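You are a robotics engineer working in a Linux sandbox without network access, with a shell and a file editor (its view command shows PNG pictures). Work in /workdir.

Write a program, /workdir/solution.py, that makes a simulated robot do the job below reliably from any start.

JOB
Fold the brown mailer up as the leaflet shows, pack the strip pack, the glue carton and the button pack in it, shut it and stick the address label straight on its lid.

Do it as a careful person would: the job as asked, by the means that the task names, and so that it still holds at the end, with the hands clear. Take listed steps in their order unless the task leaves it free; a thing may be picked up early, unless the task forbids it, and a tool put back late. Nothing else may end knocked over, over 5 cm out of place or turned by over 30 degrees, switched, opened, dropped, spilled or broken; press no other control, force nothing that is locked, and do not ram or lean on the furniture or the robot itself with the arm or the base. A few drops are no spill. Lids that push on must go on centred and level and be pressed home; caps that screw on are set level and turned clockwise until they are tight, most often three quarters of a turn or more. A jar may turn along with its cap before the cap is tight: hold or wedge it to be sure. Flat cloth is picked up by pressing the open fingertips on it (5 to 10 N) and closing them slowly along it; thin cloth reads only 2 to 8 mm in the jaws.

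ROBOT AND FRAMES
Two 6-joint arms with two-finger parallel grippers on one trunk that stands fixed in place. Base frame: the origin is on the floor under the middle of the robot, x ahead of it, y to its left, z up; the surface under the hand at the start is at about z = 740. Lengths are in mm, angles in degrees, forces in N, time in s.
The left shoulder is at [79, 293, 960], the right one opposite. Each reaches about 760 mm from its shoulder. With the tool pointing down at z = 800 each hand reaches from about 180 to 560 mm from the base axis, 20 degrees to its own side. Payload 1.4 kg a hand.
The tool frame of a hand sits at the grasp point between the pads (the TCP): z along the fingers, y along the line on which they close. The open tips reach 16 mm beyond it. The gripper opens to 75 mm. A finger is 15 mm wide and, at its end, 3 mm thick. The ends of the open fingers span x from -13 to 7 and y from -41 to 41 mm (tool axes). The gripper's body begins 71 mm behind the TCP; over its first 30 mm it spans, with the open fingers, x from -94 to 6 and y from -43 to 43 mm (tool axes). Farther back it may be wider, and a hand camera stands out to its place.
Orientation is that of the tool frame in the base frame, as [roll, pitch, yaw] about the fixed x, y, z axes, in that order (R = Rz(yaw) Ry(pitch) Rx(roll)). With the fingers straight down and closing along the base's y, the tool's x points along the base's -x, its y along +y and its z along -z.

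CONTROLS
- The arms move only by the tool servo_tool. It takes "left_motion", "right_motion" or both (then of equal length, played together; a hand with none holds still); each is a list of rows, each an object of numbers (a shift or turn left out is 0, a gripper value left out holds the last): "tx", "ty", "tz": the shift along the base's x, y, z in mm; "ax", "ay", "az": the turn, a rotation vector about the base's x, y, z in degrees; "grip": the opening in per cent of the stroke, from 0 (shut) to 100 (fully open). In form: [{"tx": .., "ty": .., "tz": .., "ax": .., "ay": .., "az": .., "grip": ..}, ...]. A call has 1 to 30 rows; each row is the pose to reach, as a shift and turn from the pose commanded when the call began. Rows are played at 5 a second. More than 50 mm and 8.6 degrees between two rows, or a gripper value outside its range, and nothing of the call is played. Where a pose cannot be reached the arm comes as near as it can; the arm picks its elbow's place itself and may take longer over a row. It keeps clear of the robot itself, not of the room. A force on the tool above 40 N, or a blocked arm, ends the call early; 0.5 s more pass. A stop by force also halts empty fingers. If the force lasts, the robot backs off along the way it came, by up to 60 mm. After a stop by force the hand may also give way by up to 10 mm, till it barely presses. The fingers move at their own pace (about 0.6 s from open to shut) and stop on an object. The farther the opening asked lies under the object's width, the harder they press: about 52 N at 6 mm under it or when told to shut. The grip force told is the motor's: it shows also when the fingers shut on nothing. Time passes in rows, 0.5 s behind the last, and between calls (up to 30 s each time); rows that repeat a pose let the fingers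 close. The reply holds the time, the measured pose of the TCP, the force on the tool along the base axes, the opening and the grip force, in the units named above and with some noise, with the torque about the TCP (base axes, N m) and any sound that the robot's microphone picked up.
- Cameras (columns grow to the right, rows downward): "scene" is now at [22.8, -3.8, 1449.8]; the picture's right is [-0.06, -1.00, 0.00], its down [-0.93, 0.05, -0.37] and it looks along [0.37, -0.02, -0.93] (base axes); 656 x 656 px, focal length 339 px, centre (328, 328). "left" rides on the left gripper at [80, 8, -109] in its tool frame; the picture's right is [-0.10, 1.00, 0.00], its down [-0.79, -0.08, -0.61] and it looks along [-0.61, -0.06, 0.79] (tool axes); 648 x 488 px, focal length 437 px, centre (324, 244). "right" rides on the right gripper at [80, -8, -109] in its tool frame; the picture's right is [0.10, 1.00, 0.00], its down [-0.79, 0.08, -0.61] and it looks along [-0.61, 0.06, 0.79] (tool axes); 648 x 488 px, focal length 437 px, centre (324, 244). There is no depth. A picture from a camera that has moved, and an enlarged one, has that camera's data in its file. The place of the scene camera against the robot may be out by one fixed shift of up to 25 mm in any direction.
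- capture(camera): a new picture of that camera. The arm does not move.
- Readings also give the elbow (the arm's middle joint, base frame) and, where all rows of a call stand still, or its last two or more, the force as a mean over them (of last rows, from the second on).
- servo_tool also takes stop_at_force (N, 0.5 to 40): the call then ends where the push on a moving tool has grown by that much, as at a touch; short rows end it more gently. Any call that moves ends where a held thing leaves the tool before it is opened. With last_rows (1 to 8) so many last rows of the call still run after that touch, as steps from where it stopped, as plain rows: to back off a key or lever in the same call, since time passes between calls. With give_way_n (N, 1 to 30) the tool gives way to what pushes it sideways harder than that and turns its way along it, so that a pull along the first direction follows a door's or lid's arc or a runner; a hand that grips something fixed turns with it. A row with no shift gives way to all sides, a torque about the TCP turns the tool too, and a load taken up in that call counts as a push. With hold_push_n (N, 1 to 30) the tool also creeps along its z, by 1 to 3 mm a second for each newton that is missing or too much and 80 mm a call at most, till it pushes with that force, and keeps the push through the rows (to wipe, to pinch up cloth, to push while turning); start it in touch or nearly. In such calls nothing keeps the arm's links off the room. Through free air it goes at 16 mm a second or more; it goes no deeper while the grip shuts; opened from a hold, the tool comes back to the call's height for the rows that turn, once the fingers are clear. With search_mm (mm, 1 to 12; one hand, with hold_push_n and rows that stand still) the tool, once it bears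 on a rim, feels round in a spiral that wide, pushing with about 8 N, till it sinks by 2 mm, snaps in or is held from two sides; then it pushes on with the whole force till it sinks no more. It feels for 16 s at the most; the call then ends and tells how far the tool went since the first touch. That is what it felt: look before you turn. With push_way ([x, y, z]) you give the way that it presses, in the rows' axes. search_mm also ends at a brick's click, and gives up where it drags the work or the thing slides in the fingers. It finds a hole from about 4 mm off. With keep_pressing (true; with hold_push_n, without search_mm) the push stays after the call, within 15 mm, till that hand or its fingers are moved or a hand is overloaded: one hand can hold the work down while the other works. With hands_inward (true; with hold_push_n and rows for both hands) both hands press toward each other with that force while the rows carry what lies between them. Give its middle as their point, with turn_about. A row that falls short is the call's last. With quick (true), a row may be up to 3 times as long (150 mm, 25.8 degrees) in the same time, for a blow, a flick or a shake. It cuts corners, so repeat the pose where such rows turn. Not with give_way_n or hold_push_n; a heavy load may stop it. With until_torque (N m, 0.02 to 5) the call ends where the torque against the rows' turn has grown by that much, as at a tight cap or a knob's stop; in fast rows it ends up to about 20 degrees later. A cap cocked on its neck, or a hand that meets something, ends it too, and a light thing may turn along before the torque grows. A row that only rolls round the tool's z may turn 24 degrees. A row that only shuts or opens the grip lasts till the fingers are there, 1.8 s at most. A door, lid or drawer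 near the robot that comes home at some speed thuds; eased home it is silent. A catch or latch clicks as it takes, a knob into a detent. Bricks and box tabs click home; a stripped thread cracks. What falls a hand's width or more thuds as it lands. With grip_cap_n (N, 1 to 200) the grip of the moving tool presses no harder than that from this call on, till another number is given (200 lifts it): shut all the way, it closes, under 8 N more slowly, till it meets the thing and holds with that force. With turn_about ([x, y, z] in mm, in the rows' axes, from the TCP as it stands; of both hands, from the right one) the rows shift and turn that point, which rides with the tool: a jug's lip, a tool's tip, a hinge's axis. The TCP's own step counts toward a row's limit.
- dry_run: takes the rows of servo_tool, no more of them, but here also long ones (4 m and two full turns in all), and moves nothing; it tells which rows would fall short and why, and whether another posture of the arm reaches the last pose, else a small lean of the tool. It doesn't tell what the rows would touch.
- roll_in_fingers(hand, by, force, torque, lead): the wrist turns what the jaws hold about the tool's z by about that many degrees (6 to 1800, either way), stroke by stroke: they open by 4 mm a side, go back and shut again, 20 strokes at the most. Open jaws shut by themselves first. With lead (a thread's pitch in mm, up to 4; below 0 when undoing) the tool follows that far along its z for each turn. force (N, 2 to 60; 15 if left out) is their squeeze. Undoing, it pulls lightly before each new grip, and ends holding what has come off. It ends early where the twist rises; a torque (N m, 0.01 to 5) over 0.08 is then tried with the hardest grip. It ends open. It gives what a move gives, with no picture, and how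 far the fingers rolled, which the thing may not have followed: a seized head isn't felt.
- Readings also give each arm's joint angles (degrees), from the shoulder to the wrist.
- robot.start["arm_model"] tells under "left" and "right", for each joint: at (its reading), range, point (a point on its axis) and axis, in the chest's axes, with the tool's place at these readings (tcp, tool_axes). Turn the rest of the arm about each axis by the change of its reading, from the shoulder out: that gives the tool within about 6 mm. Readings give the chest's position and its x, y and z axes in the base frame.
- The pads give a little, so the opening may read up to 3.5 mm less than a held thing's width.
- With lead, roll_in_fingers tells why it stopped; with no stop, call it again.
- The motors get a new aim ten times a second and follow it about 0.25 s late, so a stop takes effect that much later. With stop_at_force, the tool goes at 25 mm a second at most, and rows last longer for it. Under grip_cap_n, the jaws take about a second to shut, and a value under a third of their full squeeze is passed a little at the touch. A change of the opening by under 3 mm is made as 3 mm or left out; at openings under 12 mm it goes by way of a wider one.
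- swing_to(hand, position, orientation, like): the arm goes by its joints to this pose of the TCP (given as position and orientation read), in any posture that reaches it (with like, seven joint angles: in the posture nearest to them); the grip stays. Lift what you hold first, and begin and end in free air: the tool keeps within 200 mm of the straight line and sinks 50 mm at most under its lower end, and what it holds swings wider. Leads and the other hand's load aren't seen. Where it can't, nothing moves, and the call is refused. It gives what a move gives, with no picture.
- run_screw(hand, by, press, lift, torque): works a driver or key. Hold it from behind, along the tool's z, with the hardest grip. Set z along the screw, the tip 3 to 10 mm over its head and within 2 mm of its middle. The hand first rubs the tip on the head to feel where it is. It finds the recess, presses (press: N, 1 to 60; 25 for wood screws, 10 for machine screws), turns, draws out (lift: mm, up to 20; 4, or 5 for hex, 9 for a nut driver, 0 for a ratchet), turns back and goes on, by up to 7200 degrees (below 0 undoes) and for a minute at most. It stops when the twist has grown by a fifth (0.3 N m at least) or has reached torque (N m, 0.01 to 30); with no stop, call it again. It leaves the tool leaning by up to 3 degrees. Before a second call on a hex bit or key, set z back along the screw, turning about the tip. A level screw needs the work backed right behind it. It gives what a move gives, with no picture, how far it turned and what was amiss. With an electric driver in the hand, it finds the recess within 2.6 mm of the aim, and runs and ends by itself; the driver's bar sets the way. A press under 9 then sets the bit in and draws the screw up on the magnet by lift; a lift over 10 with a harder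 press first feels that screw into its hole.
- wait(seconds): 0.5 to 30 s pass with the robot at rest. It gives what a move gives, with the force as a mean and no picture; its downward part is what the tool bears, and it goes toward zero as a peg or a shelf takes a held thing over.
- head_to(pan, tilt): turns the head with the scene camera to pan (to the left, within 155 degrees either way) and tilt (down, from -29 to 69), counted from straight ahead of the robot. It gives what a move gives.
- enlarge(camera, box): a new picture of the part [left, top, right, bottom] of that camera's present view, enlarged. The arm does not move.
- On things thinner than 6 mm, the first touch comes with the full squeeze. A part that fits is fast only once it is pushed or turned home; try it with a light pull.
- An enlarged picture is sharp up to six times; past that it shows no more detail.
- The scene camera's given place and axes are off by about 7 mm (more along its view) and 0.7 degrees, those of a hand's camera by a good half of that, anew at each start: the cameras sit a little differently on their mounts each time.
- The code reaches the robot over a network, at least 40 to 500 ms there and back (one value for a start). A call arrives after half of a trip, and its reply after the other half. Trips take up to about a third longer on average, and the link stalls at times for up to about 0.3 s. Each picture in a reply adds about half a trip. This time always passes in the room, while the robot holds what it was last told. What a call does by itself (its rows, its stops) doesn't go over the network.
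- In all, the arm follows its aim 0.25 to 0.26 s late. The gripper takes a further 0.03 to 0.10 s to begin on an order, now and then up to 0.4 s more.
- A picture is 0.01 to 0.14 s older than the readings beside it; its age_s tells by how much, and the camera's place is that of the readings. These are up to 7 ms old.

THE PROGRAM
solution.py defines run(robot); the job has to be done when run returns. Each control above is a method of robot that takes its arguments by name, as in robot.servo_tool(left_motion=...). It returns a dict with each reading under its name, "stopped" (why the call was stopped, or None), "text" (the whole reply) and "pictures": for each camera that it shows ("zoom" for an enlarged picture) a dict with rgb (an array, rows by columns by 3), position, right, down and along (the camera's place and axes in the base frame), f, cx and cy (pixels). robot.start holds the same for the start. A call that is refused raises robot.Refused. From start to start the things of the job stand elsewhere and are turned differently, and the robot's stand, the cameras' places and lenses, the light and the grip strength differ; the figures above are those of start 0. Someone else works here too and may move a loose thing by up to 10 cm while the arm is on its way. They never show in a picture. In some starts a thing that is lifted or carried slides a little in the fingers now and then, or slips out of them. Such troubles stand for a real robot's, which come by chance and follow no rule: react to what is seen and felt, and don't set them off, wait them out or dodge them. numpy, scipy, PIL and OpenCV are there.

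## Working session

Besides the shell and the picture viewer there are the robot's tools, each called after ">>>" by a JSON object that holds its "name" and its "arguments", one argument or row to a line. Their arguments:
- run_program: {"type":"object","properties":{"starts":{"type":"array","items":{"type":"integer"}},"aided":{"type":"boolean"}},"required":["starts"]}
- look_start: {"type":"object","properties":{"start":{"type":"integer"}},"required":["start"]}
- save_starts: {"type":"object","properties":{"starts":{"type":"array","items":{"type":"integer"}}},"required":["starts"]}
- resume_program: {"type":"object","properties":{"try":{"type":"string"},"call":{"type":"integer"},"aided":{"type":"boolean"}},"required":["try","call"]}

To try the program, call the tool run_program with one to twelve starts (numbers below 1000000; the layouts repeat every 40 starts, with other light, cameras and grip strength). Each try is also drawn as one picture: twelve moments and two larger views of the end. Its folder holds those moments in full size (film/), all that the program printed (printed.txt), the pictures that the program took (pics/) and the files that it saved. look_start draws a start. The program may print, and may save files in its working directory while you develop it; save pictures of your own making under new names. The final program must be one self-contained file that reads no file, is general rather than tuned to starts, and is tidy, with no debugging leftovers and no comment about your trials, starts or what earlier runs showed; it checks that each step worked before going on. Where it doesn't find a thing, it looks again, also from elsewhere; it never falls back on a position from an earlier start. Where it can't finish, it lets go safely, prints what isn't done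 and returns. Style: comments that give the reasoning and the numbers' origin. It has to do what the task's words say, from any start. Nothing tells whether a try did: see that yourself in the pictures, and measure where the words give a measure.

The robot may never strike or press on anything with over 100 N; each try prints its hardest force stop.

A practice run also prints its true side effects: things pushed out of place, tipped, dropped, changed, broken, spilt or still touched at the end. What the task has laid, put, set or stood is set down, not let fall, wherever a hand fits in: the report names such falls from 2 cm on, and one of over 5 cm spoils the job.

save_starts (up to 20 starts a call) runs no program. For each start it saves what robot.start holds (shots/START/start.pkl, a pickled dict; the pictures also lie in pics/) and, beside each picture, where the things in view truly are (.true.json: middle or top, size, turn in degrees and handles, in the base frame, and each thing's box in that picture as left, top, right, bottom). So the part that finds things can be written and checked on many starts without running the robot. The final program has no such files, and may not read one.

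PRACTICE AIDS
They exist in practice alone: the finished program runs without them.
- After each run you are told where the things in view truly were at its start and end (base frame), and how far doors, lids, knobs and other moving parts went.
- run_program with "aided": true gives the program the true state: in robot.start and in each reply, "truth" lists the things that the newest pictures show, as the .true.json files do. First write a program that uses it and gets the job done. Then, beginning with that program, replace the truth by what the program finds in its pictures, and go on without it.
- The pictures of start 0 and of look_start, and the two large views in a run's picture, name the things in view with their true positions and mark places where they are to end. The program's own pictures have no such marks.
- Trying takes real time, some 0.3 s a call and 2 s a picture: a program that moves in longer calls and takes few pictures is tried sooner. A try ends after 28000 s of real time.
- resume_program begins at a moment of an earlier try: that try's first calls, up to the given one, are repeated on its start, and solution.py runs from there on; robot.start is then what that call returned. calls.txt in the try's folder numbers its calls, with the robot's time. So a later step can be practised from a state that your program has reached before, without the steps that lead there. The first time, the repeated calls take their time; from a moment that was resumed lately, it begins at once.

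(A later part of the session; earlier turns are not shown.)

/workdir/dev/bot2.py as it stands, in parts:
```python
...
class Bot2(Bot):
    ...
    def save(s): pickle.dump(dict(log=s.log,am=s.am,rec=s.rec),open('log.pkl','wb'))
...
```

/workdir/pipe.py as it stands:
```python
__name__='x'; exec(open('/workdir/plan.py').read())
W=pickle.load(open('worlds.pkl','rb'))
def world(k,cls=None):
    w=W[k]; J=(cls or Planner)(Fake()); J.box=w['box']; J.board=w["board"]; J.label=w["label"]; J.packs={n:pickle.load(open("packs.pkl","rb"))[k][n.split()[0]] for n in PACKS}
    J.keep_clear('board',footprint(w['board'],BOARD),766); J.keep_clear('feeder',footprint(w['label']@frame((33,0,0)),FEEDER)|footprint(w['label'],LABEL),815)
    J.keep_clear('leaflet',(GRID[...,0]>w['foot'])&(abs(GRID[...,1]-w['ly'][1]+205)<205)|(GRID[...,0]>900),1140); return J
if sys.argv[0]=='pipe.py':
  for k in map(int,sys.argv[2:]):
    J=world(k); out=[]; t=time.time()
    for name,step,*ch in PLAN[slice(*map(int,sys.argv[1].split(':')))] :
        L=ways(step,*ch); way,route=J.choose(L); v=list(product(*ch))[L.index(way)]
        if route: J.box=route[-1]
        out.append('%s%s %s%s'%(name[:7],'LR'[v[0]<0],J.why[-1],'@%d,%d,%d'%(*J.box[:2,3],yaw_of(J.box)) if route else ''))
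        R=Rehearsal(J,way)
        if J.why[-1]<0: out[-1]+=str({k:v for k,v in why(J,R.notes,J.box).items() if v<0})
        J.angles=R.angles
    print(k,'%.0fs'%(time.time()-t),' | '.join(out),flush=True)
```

View /workdir/runs/120_start1023/film.png

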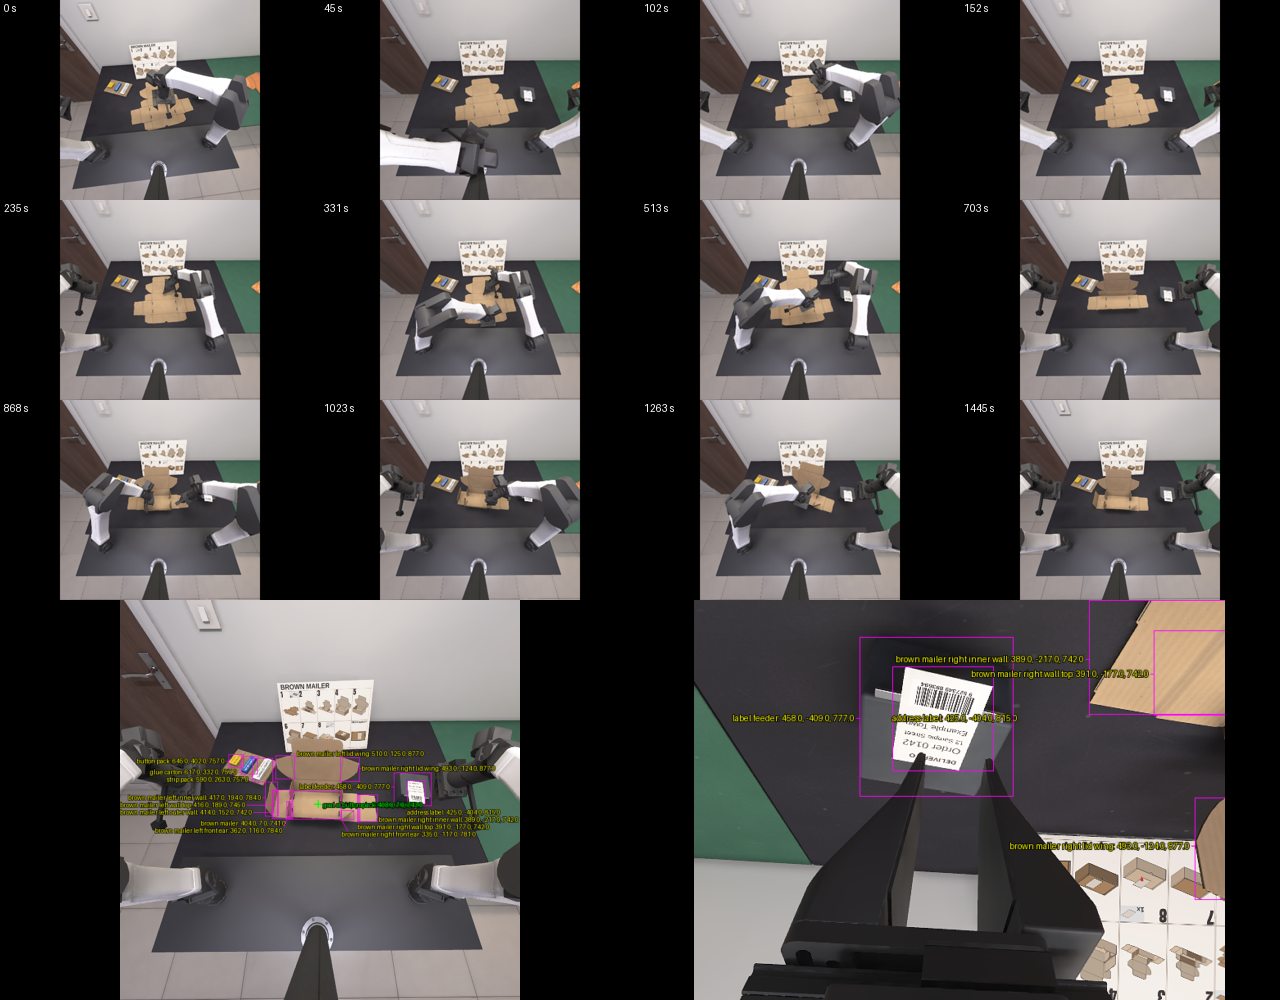

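View /workdir/runs/120_start1030/film.png

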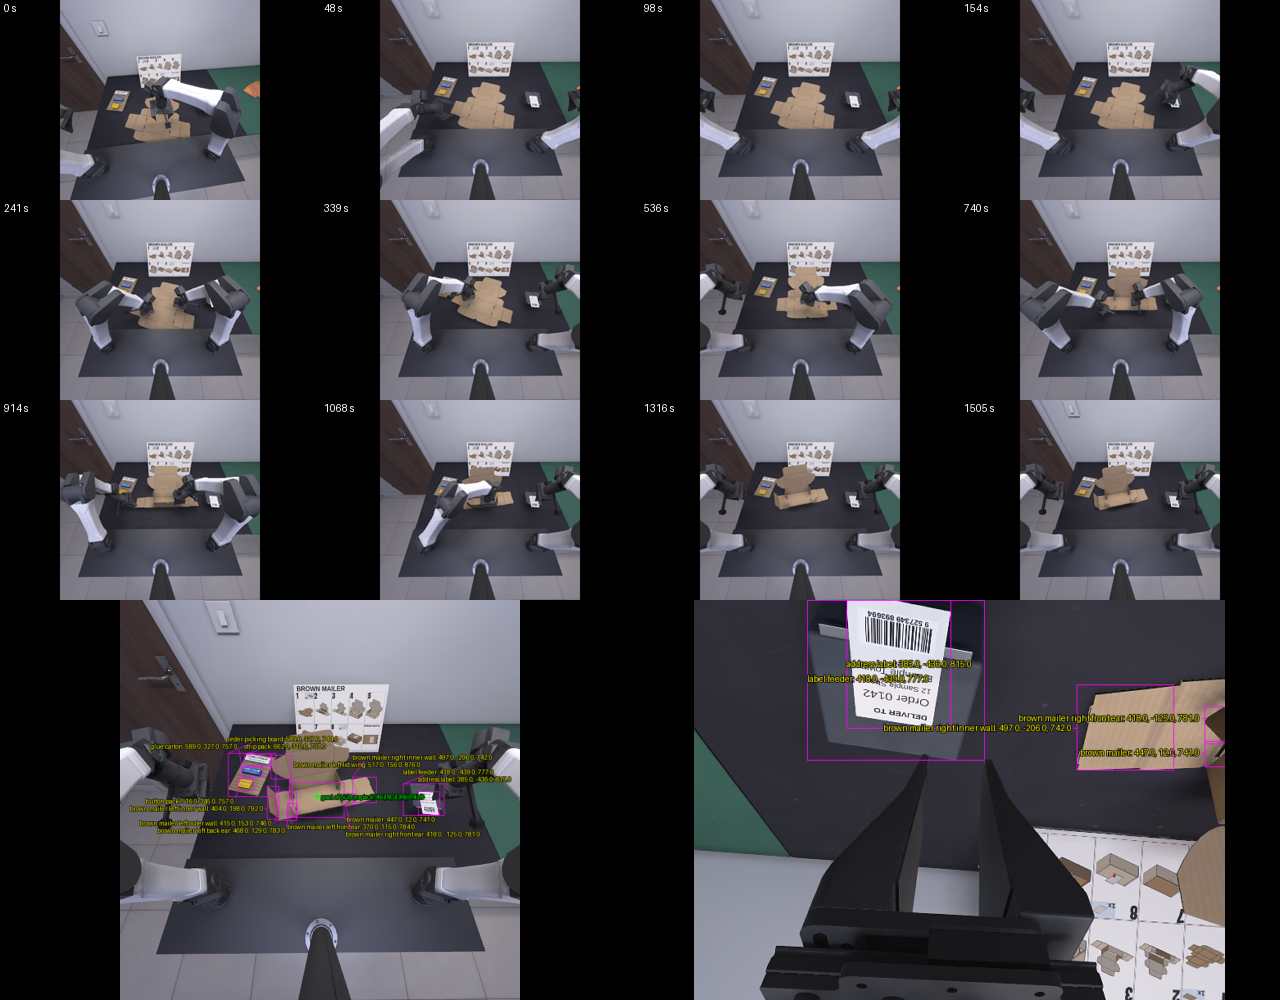

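```bash
cd /workdir; cat src/k_job.py; ls runs/120_start1023/pics | grep -v json | tr '\n' ' '; echo; ls runs/120_start1030/pics | grep -v json| tr '\n' ' '; echo;  ls runs/120_start1025/pics | grep -v json| tr '\n' ' '; echo; ls runs/120_start1028/pics | grep -v json| tr '\n' ' '; nproc
```

```text
# ---------------------------------------------------------------- the job

TRIES = 5
Task = namedtuple('Task', 'what done creases ways')


class Job(Planner):

    def withdraw(self):
        """After a mishap: let go of the mailer, back away along the fingers and upward, and put a
        pack back where it came from."""
        for side, arm in self.arms.items():
            if self.pose(side)[2, 3] < TABLE + 250 and rows_needed(self.pose(side), self.parked(side), 60, 30) > 1:
                with suppress(Failed):
                    self.stay(side, gap=None if len(arm.load) else max(self.gap(side), 24), rows=3)
                    self.play(side, arm.solve([raised(backed(self.pose(side), 10 * k), 8 * k) for k in range(1, 7)])[0])
        if self.holds_pack():
            with suppress(Failed):
                self.set_down(*self.taken)

    def review(self, creases):
        """Take the hands away and look at the mailer; failing that, from under arms that stand farther off."""
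        try:
            self.park(*SIDES)
            self.look(*creases)
        except Failed as trouble:
            print('Looking at the mailer:', trouble); dev_trouble(self)
            self.withdraw()
            self.park(*SIDES)
            self.step_aside(*SIDES)
            self.look(*creases)
            self.park(*SIDES)

    def attempt(self, what, options, creases=()):
        """Do a step in the best of these ways, and look at what has come of it. Returns that way."""
        way = options[0]
        try:
            way = self.bring(options); print('==',self.reading['t'],what,way.args[0],self.why)
            way(self)
        except Failed as trouble:
            print(f'{what}: {trouble}'); dev_trouble(self)
            self.withdraw()
        self.review(creases)
        return way

    def work(self, *tasks):
        """Do the first of these tasks that the scene camera does not show done, until all are."""
        tried = []
        while task := next((task for task in tasks if not task.done()), None):
            self.expect(sum(way in task.ways for way in tried) < TRIES, f'{task.what} did not work')
            # The same way would fail in the same manner.
            options = [way for way in task.ways if way not in tried[-1:]] or task.ways
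            tried.append(self.attempt(task.what, options, task.creases))

    def bend(self, name, least, step, *choices):
        return Task(f'Folding {name}', lambda: self.angles.get(name, 0) > least, [name], ways(step, *choices))

    def start(self):
        """The blank is the measure for the calibration, so it must not have been moved meanwhile."""
        for _ in range(3):
            try:
                self.calibrate(self.survey()); print('   calibrated',self.reading['t'])
                measured = self.box
                self.look()
                self.expect(rows_needed(measured, self.box, 7, 2) == 1, 'the mailer was moved')
                break
            except Failed as trouble:
                print('Calibrating:', trouble)
        else:
            raise Failed('the arms could not be calibrated')
        self.picture()
        self.map_obstacles()
        for name in PACKS:
            self.search_pack(name)

    def fold(self):
        fork = [(205, 10, -28)]
        self.work(self.bend('back', 6.5, Folder.crease_back, SIDES, (12, 19), (-5, 10)),
                  self.bend('front', 9, Folder.crease_front, SIDES, fork, (0, 25)),
                  self.bend('back', 33, Folder.raise_lid, SIDES, fork, [(5, 12), (20, 12)]))
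        self.work(self.bend('back', 79, Folder.overfold_back, SIDES, [(186, 10, -24), (186, 10, -32)], [(24, 17)]))
        self.work(self.bend('front', 62, Folder.fold_front, SIDES, [(18, 75), (10, 75)], [72]))
        for s, wall in product(SIDES, ('back', 'front')):
            self.work(self.bend((wall + ' ear', s), 65, Folder.fold_ear, [s], [wall]))
        for s in SIDES:
            self.work(Task('Rolling a side wall', lambda: s in self.locked, [('outer', s), ('top', s), ('inner', s)],
                           ways(Folder.fold_side, [s], [(55, 42)], (8, 20))))
        for s in self.locked:
            self.attempt('Pressing a side wall down', ways(Folder.press_wall, [s]))

    def pack(self):
        # These tilts and rolls keep the hand clear of the walls and the lid.
        for name, tilt, rolls in zip(PACKS, (-21, -9, 10), ((5, 24), (0, 30), (14, 24))):
            roll = np.clip(self.grasp(name)[3], *rolls)
            packing = Task(f'Packing the {name}', partial(self.packed, name), [],
                           ways(Packer.put_in, [name], [tilt], [roll, 17]))
            drawing = Task(f'Drawing the {name} off the wall', lambda: not self.overhang().any(), [],
                           ways(Packer.draw_in, [name], [tilt], (10, 28)))
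            try:
                self.work(packing, drawing)
            except Failed:
                # A pack that stays a little too far out mostly still lets the lid shut.
                self.expect(packing.done(), f'the {name} could not be put in')

    def close(self):
        for s in SIDES:
            self.work(self.bend(('wing', s), 90, Folder.fold_wing, [s], FRONT_GRIPS, [22]))
        self.work(self.bend('tuck', 30, Folder.fold_tuck, SIDES, FRONT_GRIPS, (40, 55)))
        # The box is easier to move while it is open, so it is shut where it can be labelled too.
        shutting = (SIDES, (10, 28), [-10], (15, 25))
        with suppress(Failed):
            self.bring(ways(Packer.shut_and_label, [LEFT], *shutting[1:]))
        self.work(Task('Shutting the lid', lambda: self.angles['lid'] > 84 and self.angles['tuck'] > 75,
                       ['lid', 'tuck'], ways(Folder.shut, *shutting)))
        self.angles.update(lid=90, tuck=88)

    def labelled(self):
        """Whether the label is seen on the lid; notes where."""
        lid = carry(self.box, at_height(rectangle(220, 300), LID_TOP))
        seen = self.spot_label(self.picture(around=lid), TABLE + LID_TOP, self.box, 90)
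        if seen is not None:
            self.stuck = inv(self.box) @ seen; print('label',self.stuck[:2,3],yaw_of(self.stuck))
        return seen is not None

    def stick_label(self):
        self.work(Task('Laying the label on', self.labelled, [], ways(Packer.lay_label)))
        self.work(Task('Pressing the label on', lambda: self.pressed, [], ways(Packer.press_label, SIDES, (20, 35))))
        self.expect(self.labelled(), 'the label has not stayed on the lid')
        self.expect(abs(yaw_of(self.stuck)) < 5, 'the label has come to lie askew')

    def give_up(self):
        """Set a pack down, and leave the hands clear of everything."""
        for step in (self.withdraw, partial(self.park, LEFT), partial(self.park, RIGHT)):
            with suppress(Failed, self.robot.Refused):
                step()


def run(robot):
    job = Job(robot)
    stages = {'finding the things': job.start, 'folding the mailer up': job.fold, 'packing it': job.pack,
              'shutting it': job.close, 'sticking the label on': job.stick_label}
    for done, stage in enumerate(stages.values()):
        try:
            stage()
        except Exception as trouble:    # whatever it is, the hands must not stay on the work
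            job.give_up()
            print(f'Stopped: {trouble}. Not done: {", ".join(list(stages)[done:])}.')
            return
    print('The mailer is folded, packed, shut and labelled.')
000_left.png 000_right.png 000_scene.png 007_scene.png 008_zoom.png 012_left.png 016_left.png 020_left.png 027_left.png 031_left.png 035_left.png 038_left.png 042_left.png 046_left.png 053_right.png 057_right.png 060_right.png 064_right.png 072_right.png 075_right.png 079_right.png 082_right.png 086_right.png 090_zoom.png 092_scene.png 095_scene.png 098_scene.png 101_scene.png 115_zoom.png 138_zoom.png 158_zoom.png 179_zoom.png 196_zoom.png 212_zoom.png 225_zoom.png 241_zoom.png 255_zoom.png 278_zoom.png 304_zoom.png 325_zoom.png 346_zoom.png 367_zoom.png 388_zoom.png 418_zoom.png 458_zoom.png 470_zoom.png 500_zoom.png 508_zoom.png 538_zoom.png 546_zoom.png 547_zoom.png 559_zoom.png 572_zoom.png 603_zoom.png 610_zoom.png 640_zoom.png 647_zoom.png 
000_left.png 000_right.png 000_scene.png 007_scene.png 008_zoom.png 012_left.png 016_left.png 020_left.png 024_left.png 028_left.png 033_left.png 037_left.png 041_left.png 046_left.png 050_left.png 056_right.png 060_right.png 064_right.png 070_right.png 073_right.png 077_right.png 080_right.png 084_right.png 087_right.png 092_zoom.png 094_scene.png 097_scene.png 100_scene.png 103_scene.png 120_zoom.png 133_zoom.png 150_zoom.png 167_zoom.png 183_zoom.png 198_zoom.png 213_zoom.png 227_zoom.png 250_zoom.png 274_zoom.png 295_zoom.png 316_zoom.png 337_zoom.png 359_zoom.png 389_zoom.png 429_zoom.png 442_zoom.png 472_zoom.png 480_zoom.png 481_zoom.png 494_zoom.png 505_zoom.png 536_zoom.png 544_zoom.png 576_zoom.png 583_zoom.png 615_zoom.png 622_zoom.png 
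000_left.png 000_right.png 000_scene.png 007_scene.png 008_zoom.png 012_left.png 016_left.png 020_left.png 027_left.png 031_left.png 034_left.png 038_left.png 041_left.png 045_left.png 053_right.png 057_right.png 060_right.png 064_right.png 067_right.png 076_right.png 079_right.png 083_right.png 086_right.png 090_zoom.png 092_scene.png 095_scene.png 098_scene.png 101_scene.png 116_zoom.png 129_zoom.png 146_zoom.png 162_zoom.png 179_zoom.png 201_zoom.png 225_zoom.png 238_zoom.png 259_zoom.png 281_zoom.png 302_zoom.png 323_zoom.png 336_zoom.png 368_zoom.png 409_zoom.png 421_zoom.png 452_zoom.png 460_zoom.png 461_zoom.png 463_zoom.png 468_zoom.png 469_zoom.png 470_zoom.png 
000_left.png 000_right.png 000_scene.png 007_scene.png 008_zoom.png 012_left.png 016_left.png 019_left.png 023_left.png 027_left.png 031_left.png 035_left.png 038_left.png 043_left.png 047_left.png 054_right.png 058_right.png 061_right.png 065_right.png 071_right.png 075_right.png 078_right.png 082_right.png 085_right.png 090_zoom.png 092_scene.png 095_scene.png 098_scene.png 101_scene.png 118_zoom.png 131_zoom.png 143_zoom.png 165_zoom.png 179_zoom.png 195_zoom.png 210_zoom.png 223_zoom.png 238_zoom.png 254_zoom.png 266_zoom.png 287_zoom.png 302_zoom.png 314_zoom.png 327_zoom.png 343_zoom.png 354_zoom.png 379_zoom.png 390_zoom.png 403_zoom.png 404_zoom.png 416_zoom.png 417_zoom.png 432_zoom.png 433_zoom.png 434_zoom.png 438_zoom.png 439_zoom.png 440_zoom.png 445_zoom.png 446_zoom.png 448_zoom.png 2
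```

```bash
cd /workdir; cat > m120.py <<'E'
from PIL import Image, ImageDraw
import sys
rows={1023:[388,418,458,470,500,508],1030:[359,389,429,442,472,480],1025:[336,368,409,421,452,460],1028:[354,379,390,403,416,432]}
W=330
im=Image.new('RGB',(W*6,W*4))
for r,(s,ns) in enumerate(rows.items()):
    for c,n in enumerate(ns):
        p=Image.open(f'runs/120_start{s}/pics/{n:03d}_zoom.png').convert('RGB'); p.thumbnail((W,W))
        ImageDraw.Draw(p).text((3,3),f'{s} {n}',fill='yellow')
        im.paste(p,(c*W,r*W))
im.save('m120.png')
E
python3 m120.py; sed -n '418,460p' runs/120_start1023/calls.txt | cut -c1-200; cat src/d_track.py
```

```text
418 1065.5 s enlarge
419 1073.3 s servo_tool
420 1075.1 s servo_tool
421 1077.0 s servo_tool
422 1078.8 s servo_tool
423 1080.1 s servo_tool
424 1085.5 s servo_tool
425 1087.3 s servo_tool
426 1089.2 s servo_tool
427 1090.8 s servo_tool
428 1092.4 s servo_tool
429 1093.7 s servo_tool
430 1096.0 s servo_tool
431 1101.6 s servo_tool
432 1103.2 s servo_tool
433 1104.9 s servo_tool
434 1107.1 s servo_tool
435 1108.4 s servo_tool
436 1110.0 s servo_tool
437 1111.5 s servo_tool
438 1112.9 s servo_tool
439 1114.2 s servo_tool
440 1115.7 s servo_tool
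441 1117.4 s servo_tool
442 1119.3 s servo_tool
443 1120.7 s servo_tool
444 1122.1 s servo_tool
445 1125.1 s servo_tool
446 1127.1 s servo_tool
447 1127.5 s enlarge
448 1129.6 s servo_tool
449 1131.6 s servo_tool
450 1133.1 s servo_tool
451 1135.1 s servo_tool
452 1138.3 s servo_tool
453 1143.2 s servo_tool
454 1143.5 s enlarge
455 1153.4 s servo_tool
456 1155.2 s servo_tool
457 1156.9 s servo_tool
458 1158.6 s servo_tool
459 1160.0 s servo_tool
460 1165.8 s servo_tool


# ---------------------------------------------------------------- following the mailer's shape

def edge_model():
    """Points along every panel's edges with their outward normals and their panel's number, and
    each panel's bounding lines (a x + b y + c < 0 inside)."""
    samples, bounds = [], []
    for k, (*_, outline) in enumerate(PANELS.values()):
        points, normals = along_edges(outline, 8)
        samples.append(np.c_[at_height(points, CARD / 2), at_height(normals, 0), np.full(len(points), k)])
        bounds.append(np.resize(np.c_[outward(outline), -np.sum(outward(outline) * outline, 1)], (10, 3)))
    samples = np.vstack(samples)
    return samples[:, :3], samples[:, 3:6], samples[:, 6].astype(int), np.array(bounds, 'f')


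def hangs_on(name, other):
    return name is not None and (name == other or hangs_on(PANELS[name][0], other))


EDGE_POINTS, EDGE_NORMALS, OWNERS, BOUNDS = edge_model()
CREASES = ['tilt', *list(PANELS)[1:]]
CARRIED = np.array([[name == 'tilt' or hangs_on(panel, name) for name in CREASES] for panel in PANELS])[OWNERS]


def shapes(angles, name):
    """The mailer's shapes with one crease at all angles."""
    if name == 'back':
        # The blank rests either on its floor or on its lid.
        return [{**angles, name: a, 'tilt': tilt} for a in range(0, 125, 4) for tilt in {0, a * (a < 30)}]
    if name[0] == 'top':
        # The two creases of the narrow top cannot be told apart.
        return [{**angles, name: a * 0.45, ('inner', name[1]): a * 0.55} for a in range(0, 190, 5)]
    if name == 'lid' and angles.get('tuck', 0) > 25:
        return [{**angles, name: a, 'tuck': tuck} for a in range(-12, 96, 4) for tuck in (50, 70, 90)]
    return [{**angles, name: a} for a in range(-12, 125, 4)]


class Sighting:
    """Fits the mailer's pose and the angles of its creases to one picture of the scene camera."""

    def __init__(self, picture, card, obstacles, fixed):
        self.picture, self.eye, self.fixed = picture, picture.pose[:3, 3], fixed
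        red, green, blue = np.moveaxis(picture.rgb / np.float32(card), 2, 0)
        # In light and in shade the card's blue is about as strong as its red, on this scale;
        # that of the table and of white paper is 1.5 to 1.7 times as strong.
        self.tint = np.clip((1.33 * red - blue) / (0.12 * red + 0.01), -1, 1)
        brown = picture.from_above(self.tint * (picture.clear > 0.99), TABLE)
        # The board is brown too, and so are the drawings on the leaflet.
        brown = np.where(obstacles['leaflet'][0] < 8, np.minimum(brown, 0.3), brown)
        self.brown = np.where(obstacles['board'][0] < 20, np.minimum(brown, 0), brown).astype('f')
        self.red, light = red.copy(), np.log(red + green + 0.15)
        dx, dy = cv2.Sobel(light, -1, 1, 0), cv2.Sobel(light, -1, 0, 1)
        self.grain = cv2.GaussianBlur(np.dstack([dx * dx, 2 * dx * dy, dy * dy]), (0, 0), 1.0)

    def shadow(self, box, angles):
        """The cells of GRID that the mailer hides."""
        cells = np.zeros(GRID.shape[:2], 'f')
        for name, pose in panel_frames(box, angles).items():
            corners = self.picture.behind(carry(pose, at_height(PANELS[name][3], CARD / 2)))
            cv2.fillConvexPoly(cells, np.round(8 * (corners[:, :2] - GRID[0, 0]) / CELL)[:, ::-1].astype('i4'),
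                               1, shift=3)
        return cells

    def edges(self, box, angles):
        """The edges that the camera should see: which of the model's points, where they are, the
        direction across them, the length that each stands for, whether they outline the whole, and
        how far their panel's visible face looks upward."""
        frames = np.array(list(panel_frames(box, angles).values()))
        spin = frames[OWNERS, :3, :3]
        points = np.einsum('pij,pj->pi', spin, EDGE_POINTS) + frames[OWNERS, :3, 3]
        normals, faces = np.einsum('pij,pj->pi', spin, EDGE_NORMALS), spin[:, :, 2]
        rays = points - self.eye
        across = np.cross(rays, np.cross(normals, faces))
        length = norm(across, axis=1) / norm(rays, axis=1)
        across *= (np.sign(np.sum(across * normals, 1)) / norm(across, axis=1))[:, None]
        # Both edges of a panel that is seen edge-on fall on one line in the picture.
        length *= np.minimum(0.5 + 4 * np.abs(np.sum(faces * rays, 1)) / norm(rays, axis=1), 1)
        points += across * CARD / 2 * np.abs(np.sum(across * faces, 1))[:, None]
        # Where a ray that just misses the edge meets each panel, 1 being the edge's own distance.
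        eyes = inv(frames)[:, :3] @ np.r_[self.eye, 1] - (0, 0, CARD / 2)
        local = ((points + across - self.eye) @ frames[:, :3, :3]).transpose(0, 2, 1).astype('f')
        far = np.float32(-eyes[:, 2:]) / local[:, 2]
        met = np.float32(eyes[..., None]) + far[:, None] * local
        met[:, 2] = 1
        far[((BOUNDS @ met).max(1) > 0.5) | (far < 0)] = np.inf
        behind = (far.min(0) - 1) * norm(rays, axis=1)
        # A crease that is nearly flat hardly shows.
        bent = np.abs(np.sum(faces * frames[far.argmin(0), :3, 2], 1)) < cos(30)
        seen = ((behind > -5) & (bent | (behind > 8))
                & (self.picture.read(self.picture.clear, self.picture.project(points)) > 0.99))
        upward = -faces[:, 2] * np.sign(np.sum(faces * rays, 1))
        return seen, points[seen], across[seen], length[seen], np.isinf(behind[seen]), upward[seen]

    def strength(self, points, across, offsets):
        """How strongly the brightness changes across the edges, at these offsets from them."""
        pixels = self.picture.project(points[:, None] + np.array(offsets)[:, None] * across[:, None])
        way = self.picture.project(points + across) - self.picture.project(points)
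        dx, dy = (way / norm(way, axis=1)[:, None]).T
        return np.sqrt(np.abs(np.einsum('pok,kp->po', self.picture.read(self.grain, pixels),
                                        [dx * dx, dx * dy, dy * dy])))

    def covers(self, box, angles):
        return np.vdot(self.shadow(box, angles), self.brown)

    def score(self, box, angles):
        """In cells of brown that are covered; an edge that shows counts like a strip 6 mm wide."""
        _, points, across, length, _, upward = self.edges(box, angles)
        shows = np.clip(self.strength(points, across, (-1.5, 0, 1.5)).max(1) / 0.25 - 1, -1, 1)
        # The light comes from above: a face that looks up is not dark, nor one that looks down bright.
        red = self.picture.read(self.red, self.picture.project(points - 5 * across))
        shows -= (upward > 0.5) & (red < 0.5) | (upward < -0.2) & (red > 0.7)
        return self.covers(box, angles) + 3 * shows @ length

    def place(self, box, angles, reach):
        """The pose, within reach mm, at which the mailer's outline fits best."""
        best = (-np.inf, box)
        for yaw in span(-reach / 5, reach / 5, 4):
            turned = box @ flat(0, 0, yaw, 0)
            room = int(reach / CELL)
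            fit = cv2.matchTemplate(np.pad(self.brown, room), self.shadow(turned, angles), cv2.TM_CCORR)
            if fit.max() > best[0]:
                # What stands high seems to move farther than it does.
                shift = 0.85 * CELL * (np.array(np.unravel_index(fit.argmax(), fit.shape)) - room)
                best = (fit.max(), frame((*shift, 0)) @ turned)
        return best[1]

    def refine(self, box, angles, loose, reaches):
        """Move the model's edges on to the nearest ones in the picture, sought within ever
        shorter reaches. Only the loose creases are expected to have changed much."""
        believed = now = np.array([angles.get(name, 0) for name in CREASES], float)
        trust = np.array([0.02 if name in loose else 5 if name in self.fixed else 0.4 for name in CREASES])
        # A floor that lies on the table stays there.
        trust[0] = 0.4 if believed[0] > 1 else 1e4
        for reach in reaches:
            angles = dict(zip(CREASES, now))
            seen, points, across, length, outline, _ = self.edges(box, angles)
            offsets = np.linspace(-reach, reach, 41)
            pixels = self.picture.project(points[:, None] + offsets[:, None] * across[:, None])
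            tint = self.picture.read(self.tint, pixels)
            # An outline has card on its inner side and none on the outer.
            parted = (2 * np.cumsum(tint, 1) - tint.sum(1, keepdims=True)) / 41
            strength = self.strength(points, across, offsets)
            worth = np.minimum(strength, 0.9) * (strength == maximum_filter1d(strength, 3))
            worth *= (np.where(outline[:, None], np.clip(parted + 0.3, 0, 1), reach < 7)
                      * (1 - 0.4 * np.abs(offsets) / reach))
            off = offsets[worth.argmax(1)]
            weight = length * np.clip(worth.max(1) / 0.3 - 0.5, 0, 1) * (0.4 + 0.6 * outline)
            frames = panel_frames(box, angles)
            slopes = [across[:, 0], across[:, 1], np.radians(np.cross(points - box[:3, 3], across)[:, 2])]
            for k, name in enumerate(CREASES):
                pose, sense = (box, -1) if name == 'tilt' else (frames[name], 1)
                _, point, axis, _ = PANELS['back' if name == 'tilt' else name]
                lever = np.cross(points - carry(pose, (*point, CARD / 2)), across)
                slopes.append(np.radians(lever @ pose[:3, :2] @ axis) * sense * CARRIED[seen, k])
            slopes, change = np.array(slopes).T, np.zeros(len(slopes))
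            prior = np.r_[0.1, 0.1, 0.3, trust * (1 + reach / 4)]
            for _ in range(4):
                weights = weight / (1 + ((off - slopes @ change) / (reach / 3)) ** 2)
                change = np.linalg.solve(slopes.T * weights @ slopes + np.diag(prior),
                                         slopes.T * weights @ off + prior * np.r_[0, 0, 0, believed - now])
            box, now = frame((*change[:2], 0)) @ box @ flat(0, 0, change[2], 0), now + change[3:]
        return box, dict(zip(CREASES, now))

    def misfit(self, box, angles):
        """The share of a band along the outline that is wrongly brown, or wrongly not."""
        cells = self.shadow(box, angles)
        depth = distance_transform_edt(cells) - distance_transform_edt(1 - cells)
        band = (np.abs(depth) > 1.5) & (np.abs(depth) < 5)
        return np.mean((self.brown * np.sign(depth))[band] < -0.4) + max(0, 0.5 - np.mean(self.brown[band] != 0))

    def search(self, box, guesses, loose, doubtful, reach):
        """Start from the best of the guessed shapes, then try each loose crease at all angles.
        Doubtful creases are changed only where that clearly mends the outline."""
        def best(fits):
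            return max(fits, key=lambda fit: self.score(*fit))

        fit = best(self.refine(self.place(box, angles, reach), angles, loose, (20, 12, 6, 4)) for angles in guesses)
        for _ in range(3):
            before = self.score(*fit)
            for name in loose:
                shape = best((fit[0], shape) for shape in shapes(fit[1], name))
                fit = best([fit, self.refine(*shape, loose, (6, 4))])
            for _ in doubtful[:2]:
                name, shape = max(((name, shape) for name in doubtful for shape in shapes(fit[1], name)[::2]),
                                  key=lambda pair: self.covers(fit[0], pair[1]))
                if self.covers(fit[0], shape) > self.covers(*fit) + 25:
                    fit = self.refine(fit[0], shape, [*loose, name], (12, 6, 4))
            if self.score(*fit) < before + 20:
                break
            fit = best([fit, self.refine(*fit, loose, (15, 8, 5))])
        return self.refine(*fit, loose, (4, 3, 2))


class Watcher(Eyes):

    seen = {}       # the creases' angles at the last look

    def look(self, *creases):
        """Find the mailer's pose and shape anew; the named creases are those just worked on."""
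        fixed = [name for name in CREASES[1:] if name[-1] in self.locked and name[0] != 'wing'
                 or name in ('front', 'back') and len(self.locked) == 2
                 or self.angles.get('lid', 0) > 84 and not creases]
        free = [name for name in CREASES[1:] if name not in fixed and name[0] != 'inner']
        fixed += [name for name in free if abs(self.angles.get(name, 0)) < 3 and 'ear' not in name[0]]
        # Work on its ears pushes the front wall about, and its edge lies against card.
        loose = [name for name in free if name in creases or name == 'front' and self.angles.get(name, 0) > 50]
        guesses = [self.angles, self.seen][:1 + bool(creases)]
        guesses = [{**angles, 'tilt': tilt} for angles in guesses
                   for tilt in {0, angles.get('back', 0) * (3 < angles.get('back', 0) < 30)}]
        corners = np.vstack([carry(pose, at_height(PANELS[name][3], 0)) for angles in guesses
                             for name, pose in panel_frames(self.box, angles).items()])
        fits = []
        for reach, doubtful in ((50, []), (130, free), (260, free)):
            picture = self.picture(around=corners + at_height(rectangle(2 * reach, 2 * reach), 0)[:, None])
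            sighting = Sighting(picture, self.cards[None], self.obstacles, fixed)
            # A front wall that leans out looks much like a box that stands nearer.
            leaning = [{**guesses[0], 'front': 50}] * (bool(doubtful) and 'front' in loose)
            fit = sighting.search(self.box, guesses + leaning, loose, doubtful, reach)
            fits.append((sighting.misfit(*fit), *fit))
            if fits[-1][0] < 0.012 * len(fits):
                break
        misfit, box, angles = min(fits, key=lambda fit: fit[0])
        self.expect(misfit < 0.1, 'the mailer is not to be made out')
        self.box, self.angles, self.seen = box, angles, dict(angles); self.misfit=[fit[0] for fit in fits]
```

View /workdir/m120.png

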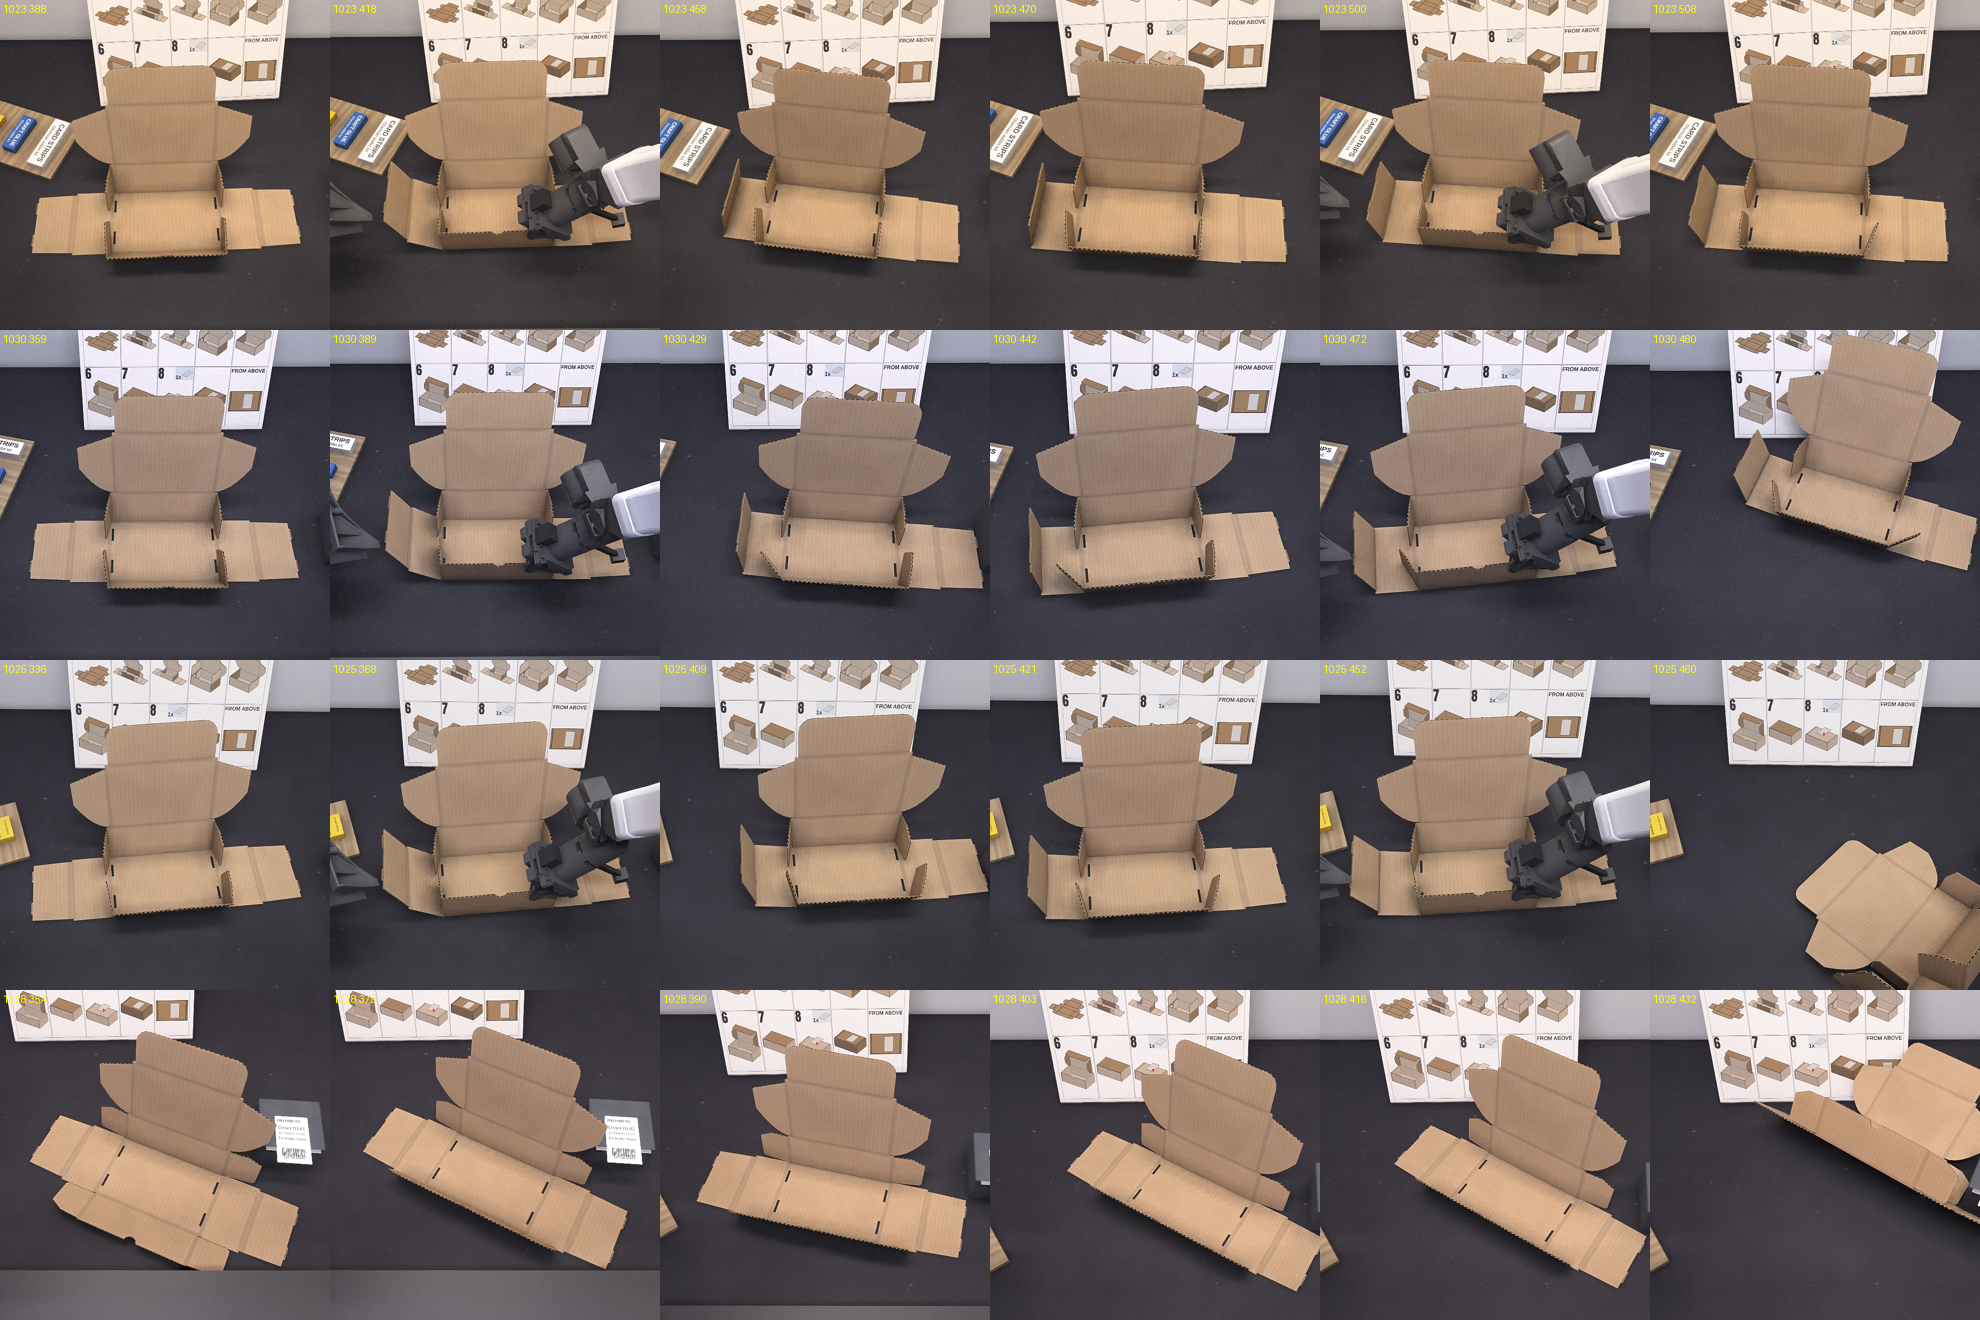

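```bash
cd /workdir; cat lk.py | head -60; echo; head -50 rp.py; for d in runs/112_start* runs/120_start*; do echo -n "$d: "; ls $d/pics | grep zoom.png | cut -c1-3 | awk '{if(p)printf "%d(+%d) ",$1,$1-p; p=$1}' | grep -oE '[0-9]+\(\+(29|3[0-3])\) [0-9]+\(\+(3[3-9]|4[0-9])\) [0-9]+\(\+[0-9]+\)' | tr '\n' '|'; echo; done; cat runs/120_start1023/pics/418_zoom.json
```

```text
exec(open('/workdir/rp.py').read())
import glob
def looks(run):
    if os.path.exists('runs/%s/looks.pks'%run):
        L=[]; f=open('runs/%s/looks.pks'%run,'rb')
        while f.peek(): L.append(pickle.load(f))
    else: L=pickle.load(open('runs/%s/looks.pkl'%run,'rb'))
    for l in L:
        l['shot']['rgb']=cv2.imdecode(l['shot']['rgb'],-1); l['clear']=cv2.imdecode(l['clear'],-1).astype('f')/255
    return L
def pic(l):
    p=Picture(l['shot']); p.pose=l['pose']; p.clear=l['clear']; return p
def overlay(l,box=None,angles=None,size=440,lines=True):
    p=pic(l); im=l['shot']['rgb'].copy()
    if lines:
      for n,F in panel_frames(l['box'] if box is None else box,l['angles'] if angles is None else angles).items():
        cv2.polylines(im,[((p.project(carry(F,at_height(PANELS[n][3],1.4)))-.5)*8).astype('i4')],True,(0,255,255),1,cv2.LINE_AA,3)
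    k=size/max(im.shape); im=cv2.resize(im,None,fx=k,fy=k,interpolation=cv2.INTER_AREA); o=np.zeros((size,size,3),'u1'); o[:im.shape[0],:im.shape[1]]=im; return o
def sheet(ims,n=3):
    ims=list(ims); ims+=[0*ims[0]]*(-len(ims)%n); cv2.imwrite('v/m.png',np.vstack([np.hstack(ims[k:k+n]) for k in range(0,len(ims),n)])[...,::-1])

__name__='x'; import sys; exec(open('/workdir/pipe.py').read())
def at(run,t):
    J=back(Fake(),run,t); J.actual=J.pose; J.gap=lambda s:3; J.look=lambda *a:None; return J
runs/112_start1000: 
runs/112_start1001: 
runs/112_start1002: 465(+31) 501(+36) 513(+12)|
runs/112_start1003: 
runs/112_start1004: 
runs/112_start1007: 
runs/112_start1010: 
runs/112_start1012: 
runs/112_start1014: 
runs/112_start1016: 
runs/112_start1018: 
runs/112_start1020: 
runs/120_start1022: 464(+32) 500(+36) 532(+32)|
runs/120_start1023: 418(+30) 458(+40) 470(+12)|
runs/120_start1024: 
runs/120_start1025: 368(+32) 409(+41) 421(+12)|
runs/120_start1026: 
runs/120_start1027: 
runs/120_start1028: 
runs/120_start1029: 429(+31) 466(+37) 478(+12)|
runs/120_start1030: 389(+30) 429(+40) 442(+13)|
runs/120_start1031: 
runs/120_start1032: 385(+32) 421(+36) 433(+12)|
runs/120_start1054: 387(+31) 424(+37) 458(+34)|
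{"position": [33.4, -0.1, 1457.9], "right": [-0.0011, -1.0, 0.0], "down": [-0.8835, 0.001, -0.4684], "along": [0.4684, -0.0005, -0.8835], "f": 800.1, "cx": 349.2, "cy": 411.3, "age_s": 0.053}
```

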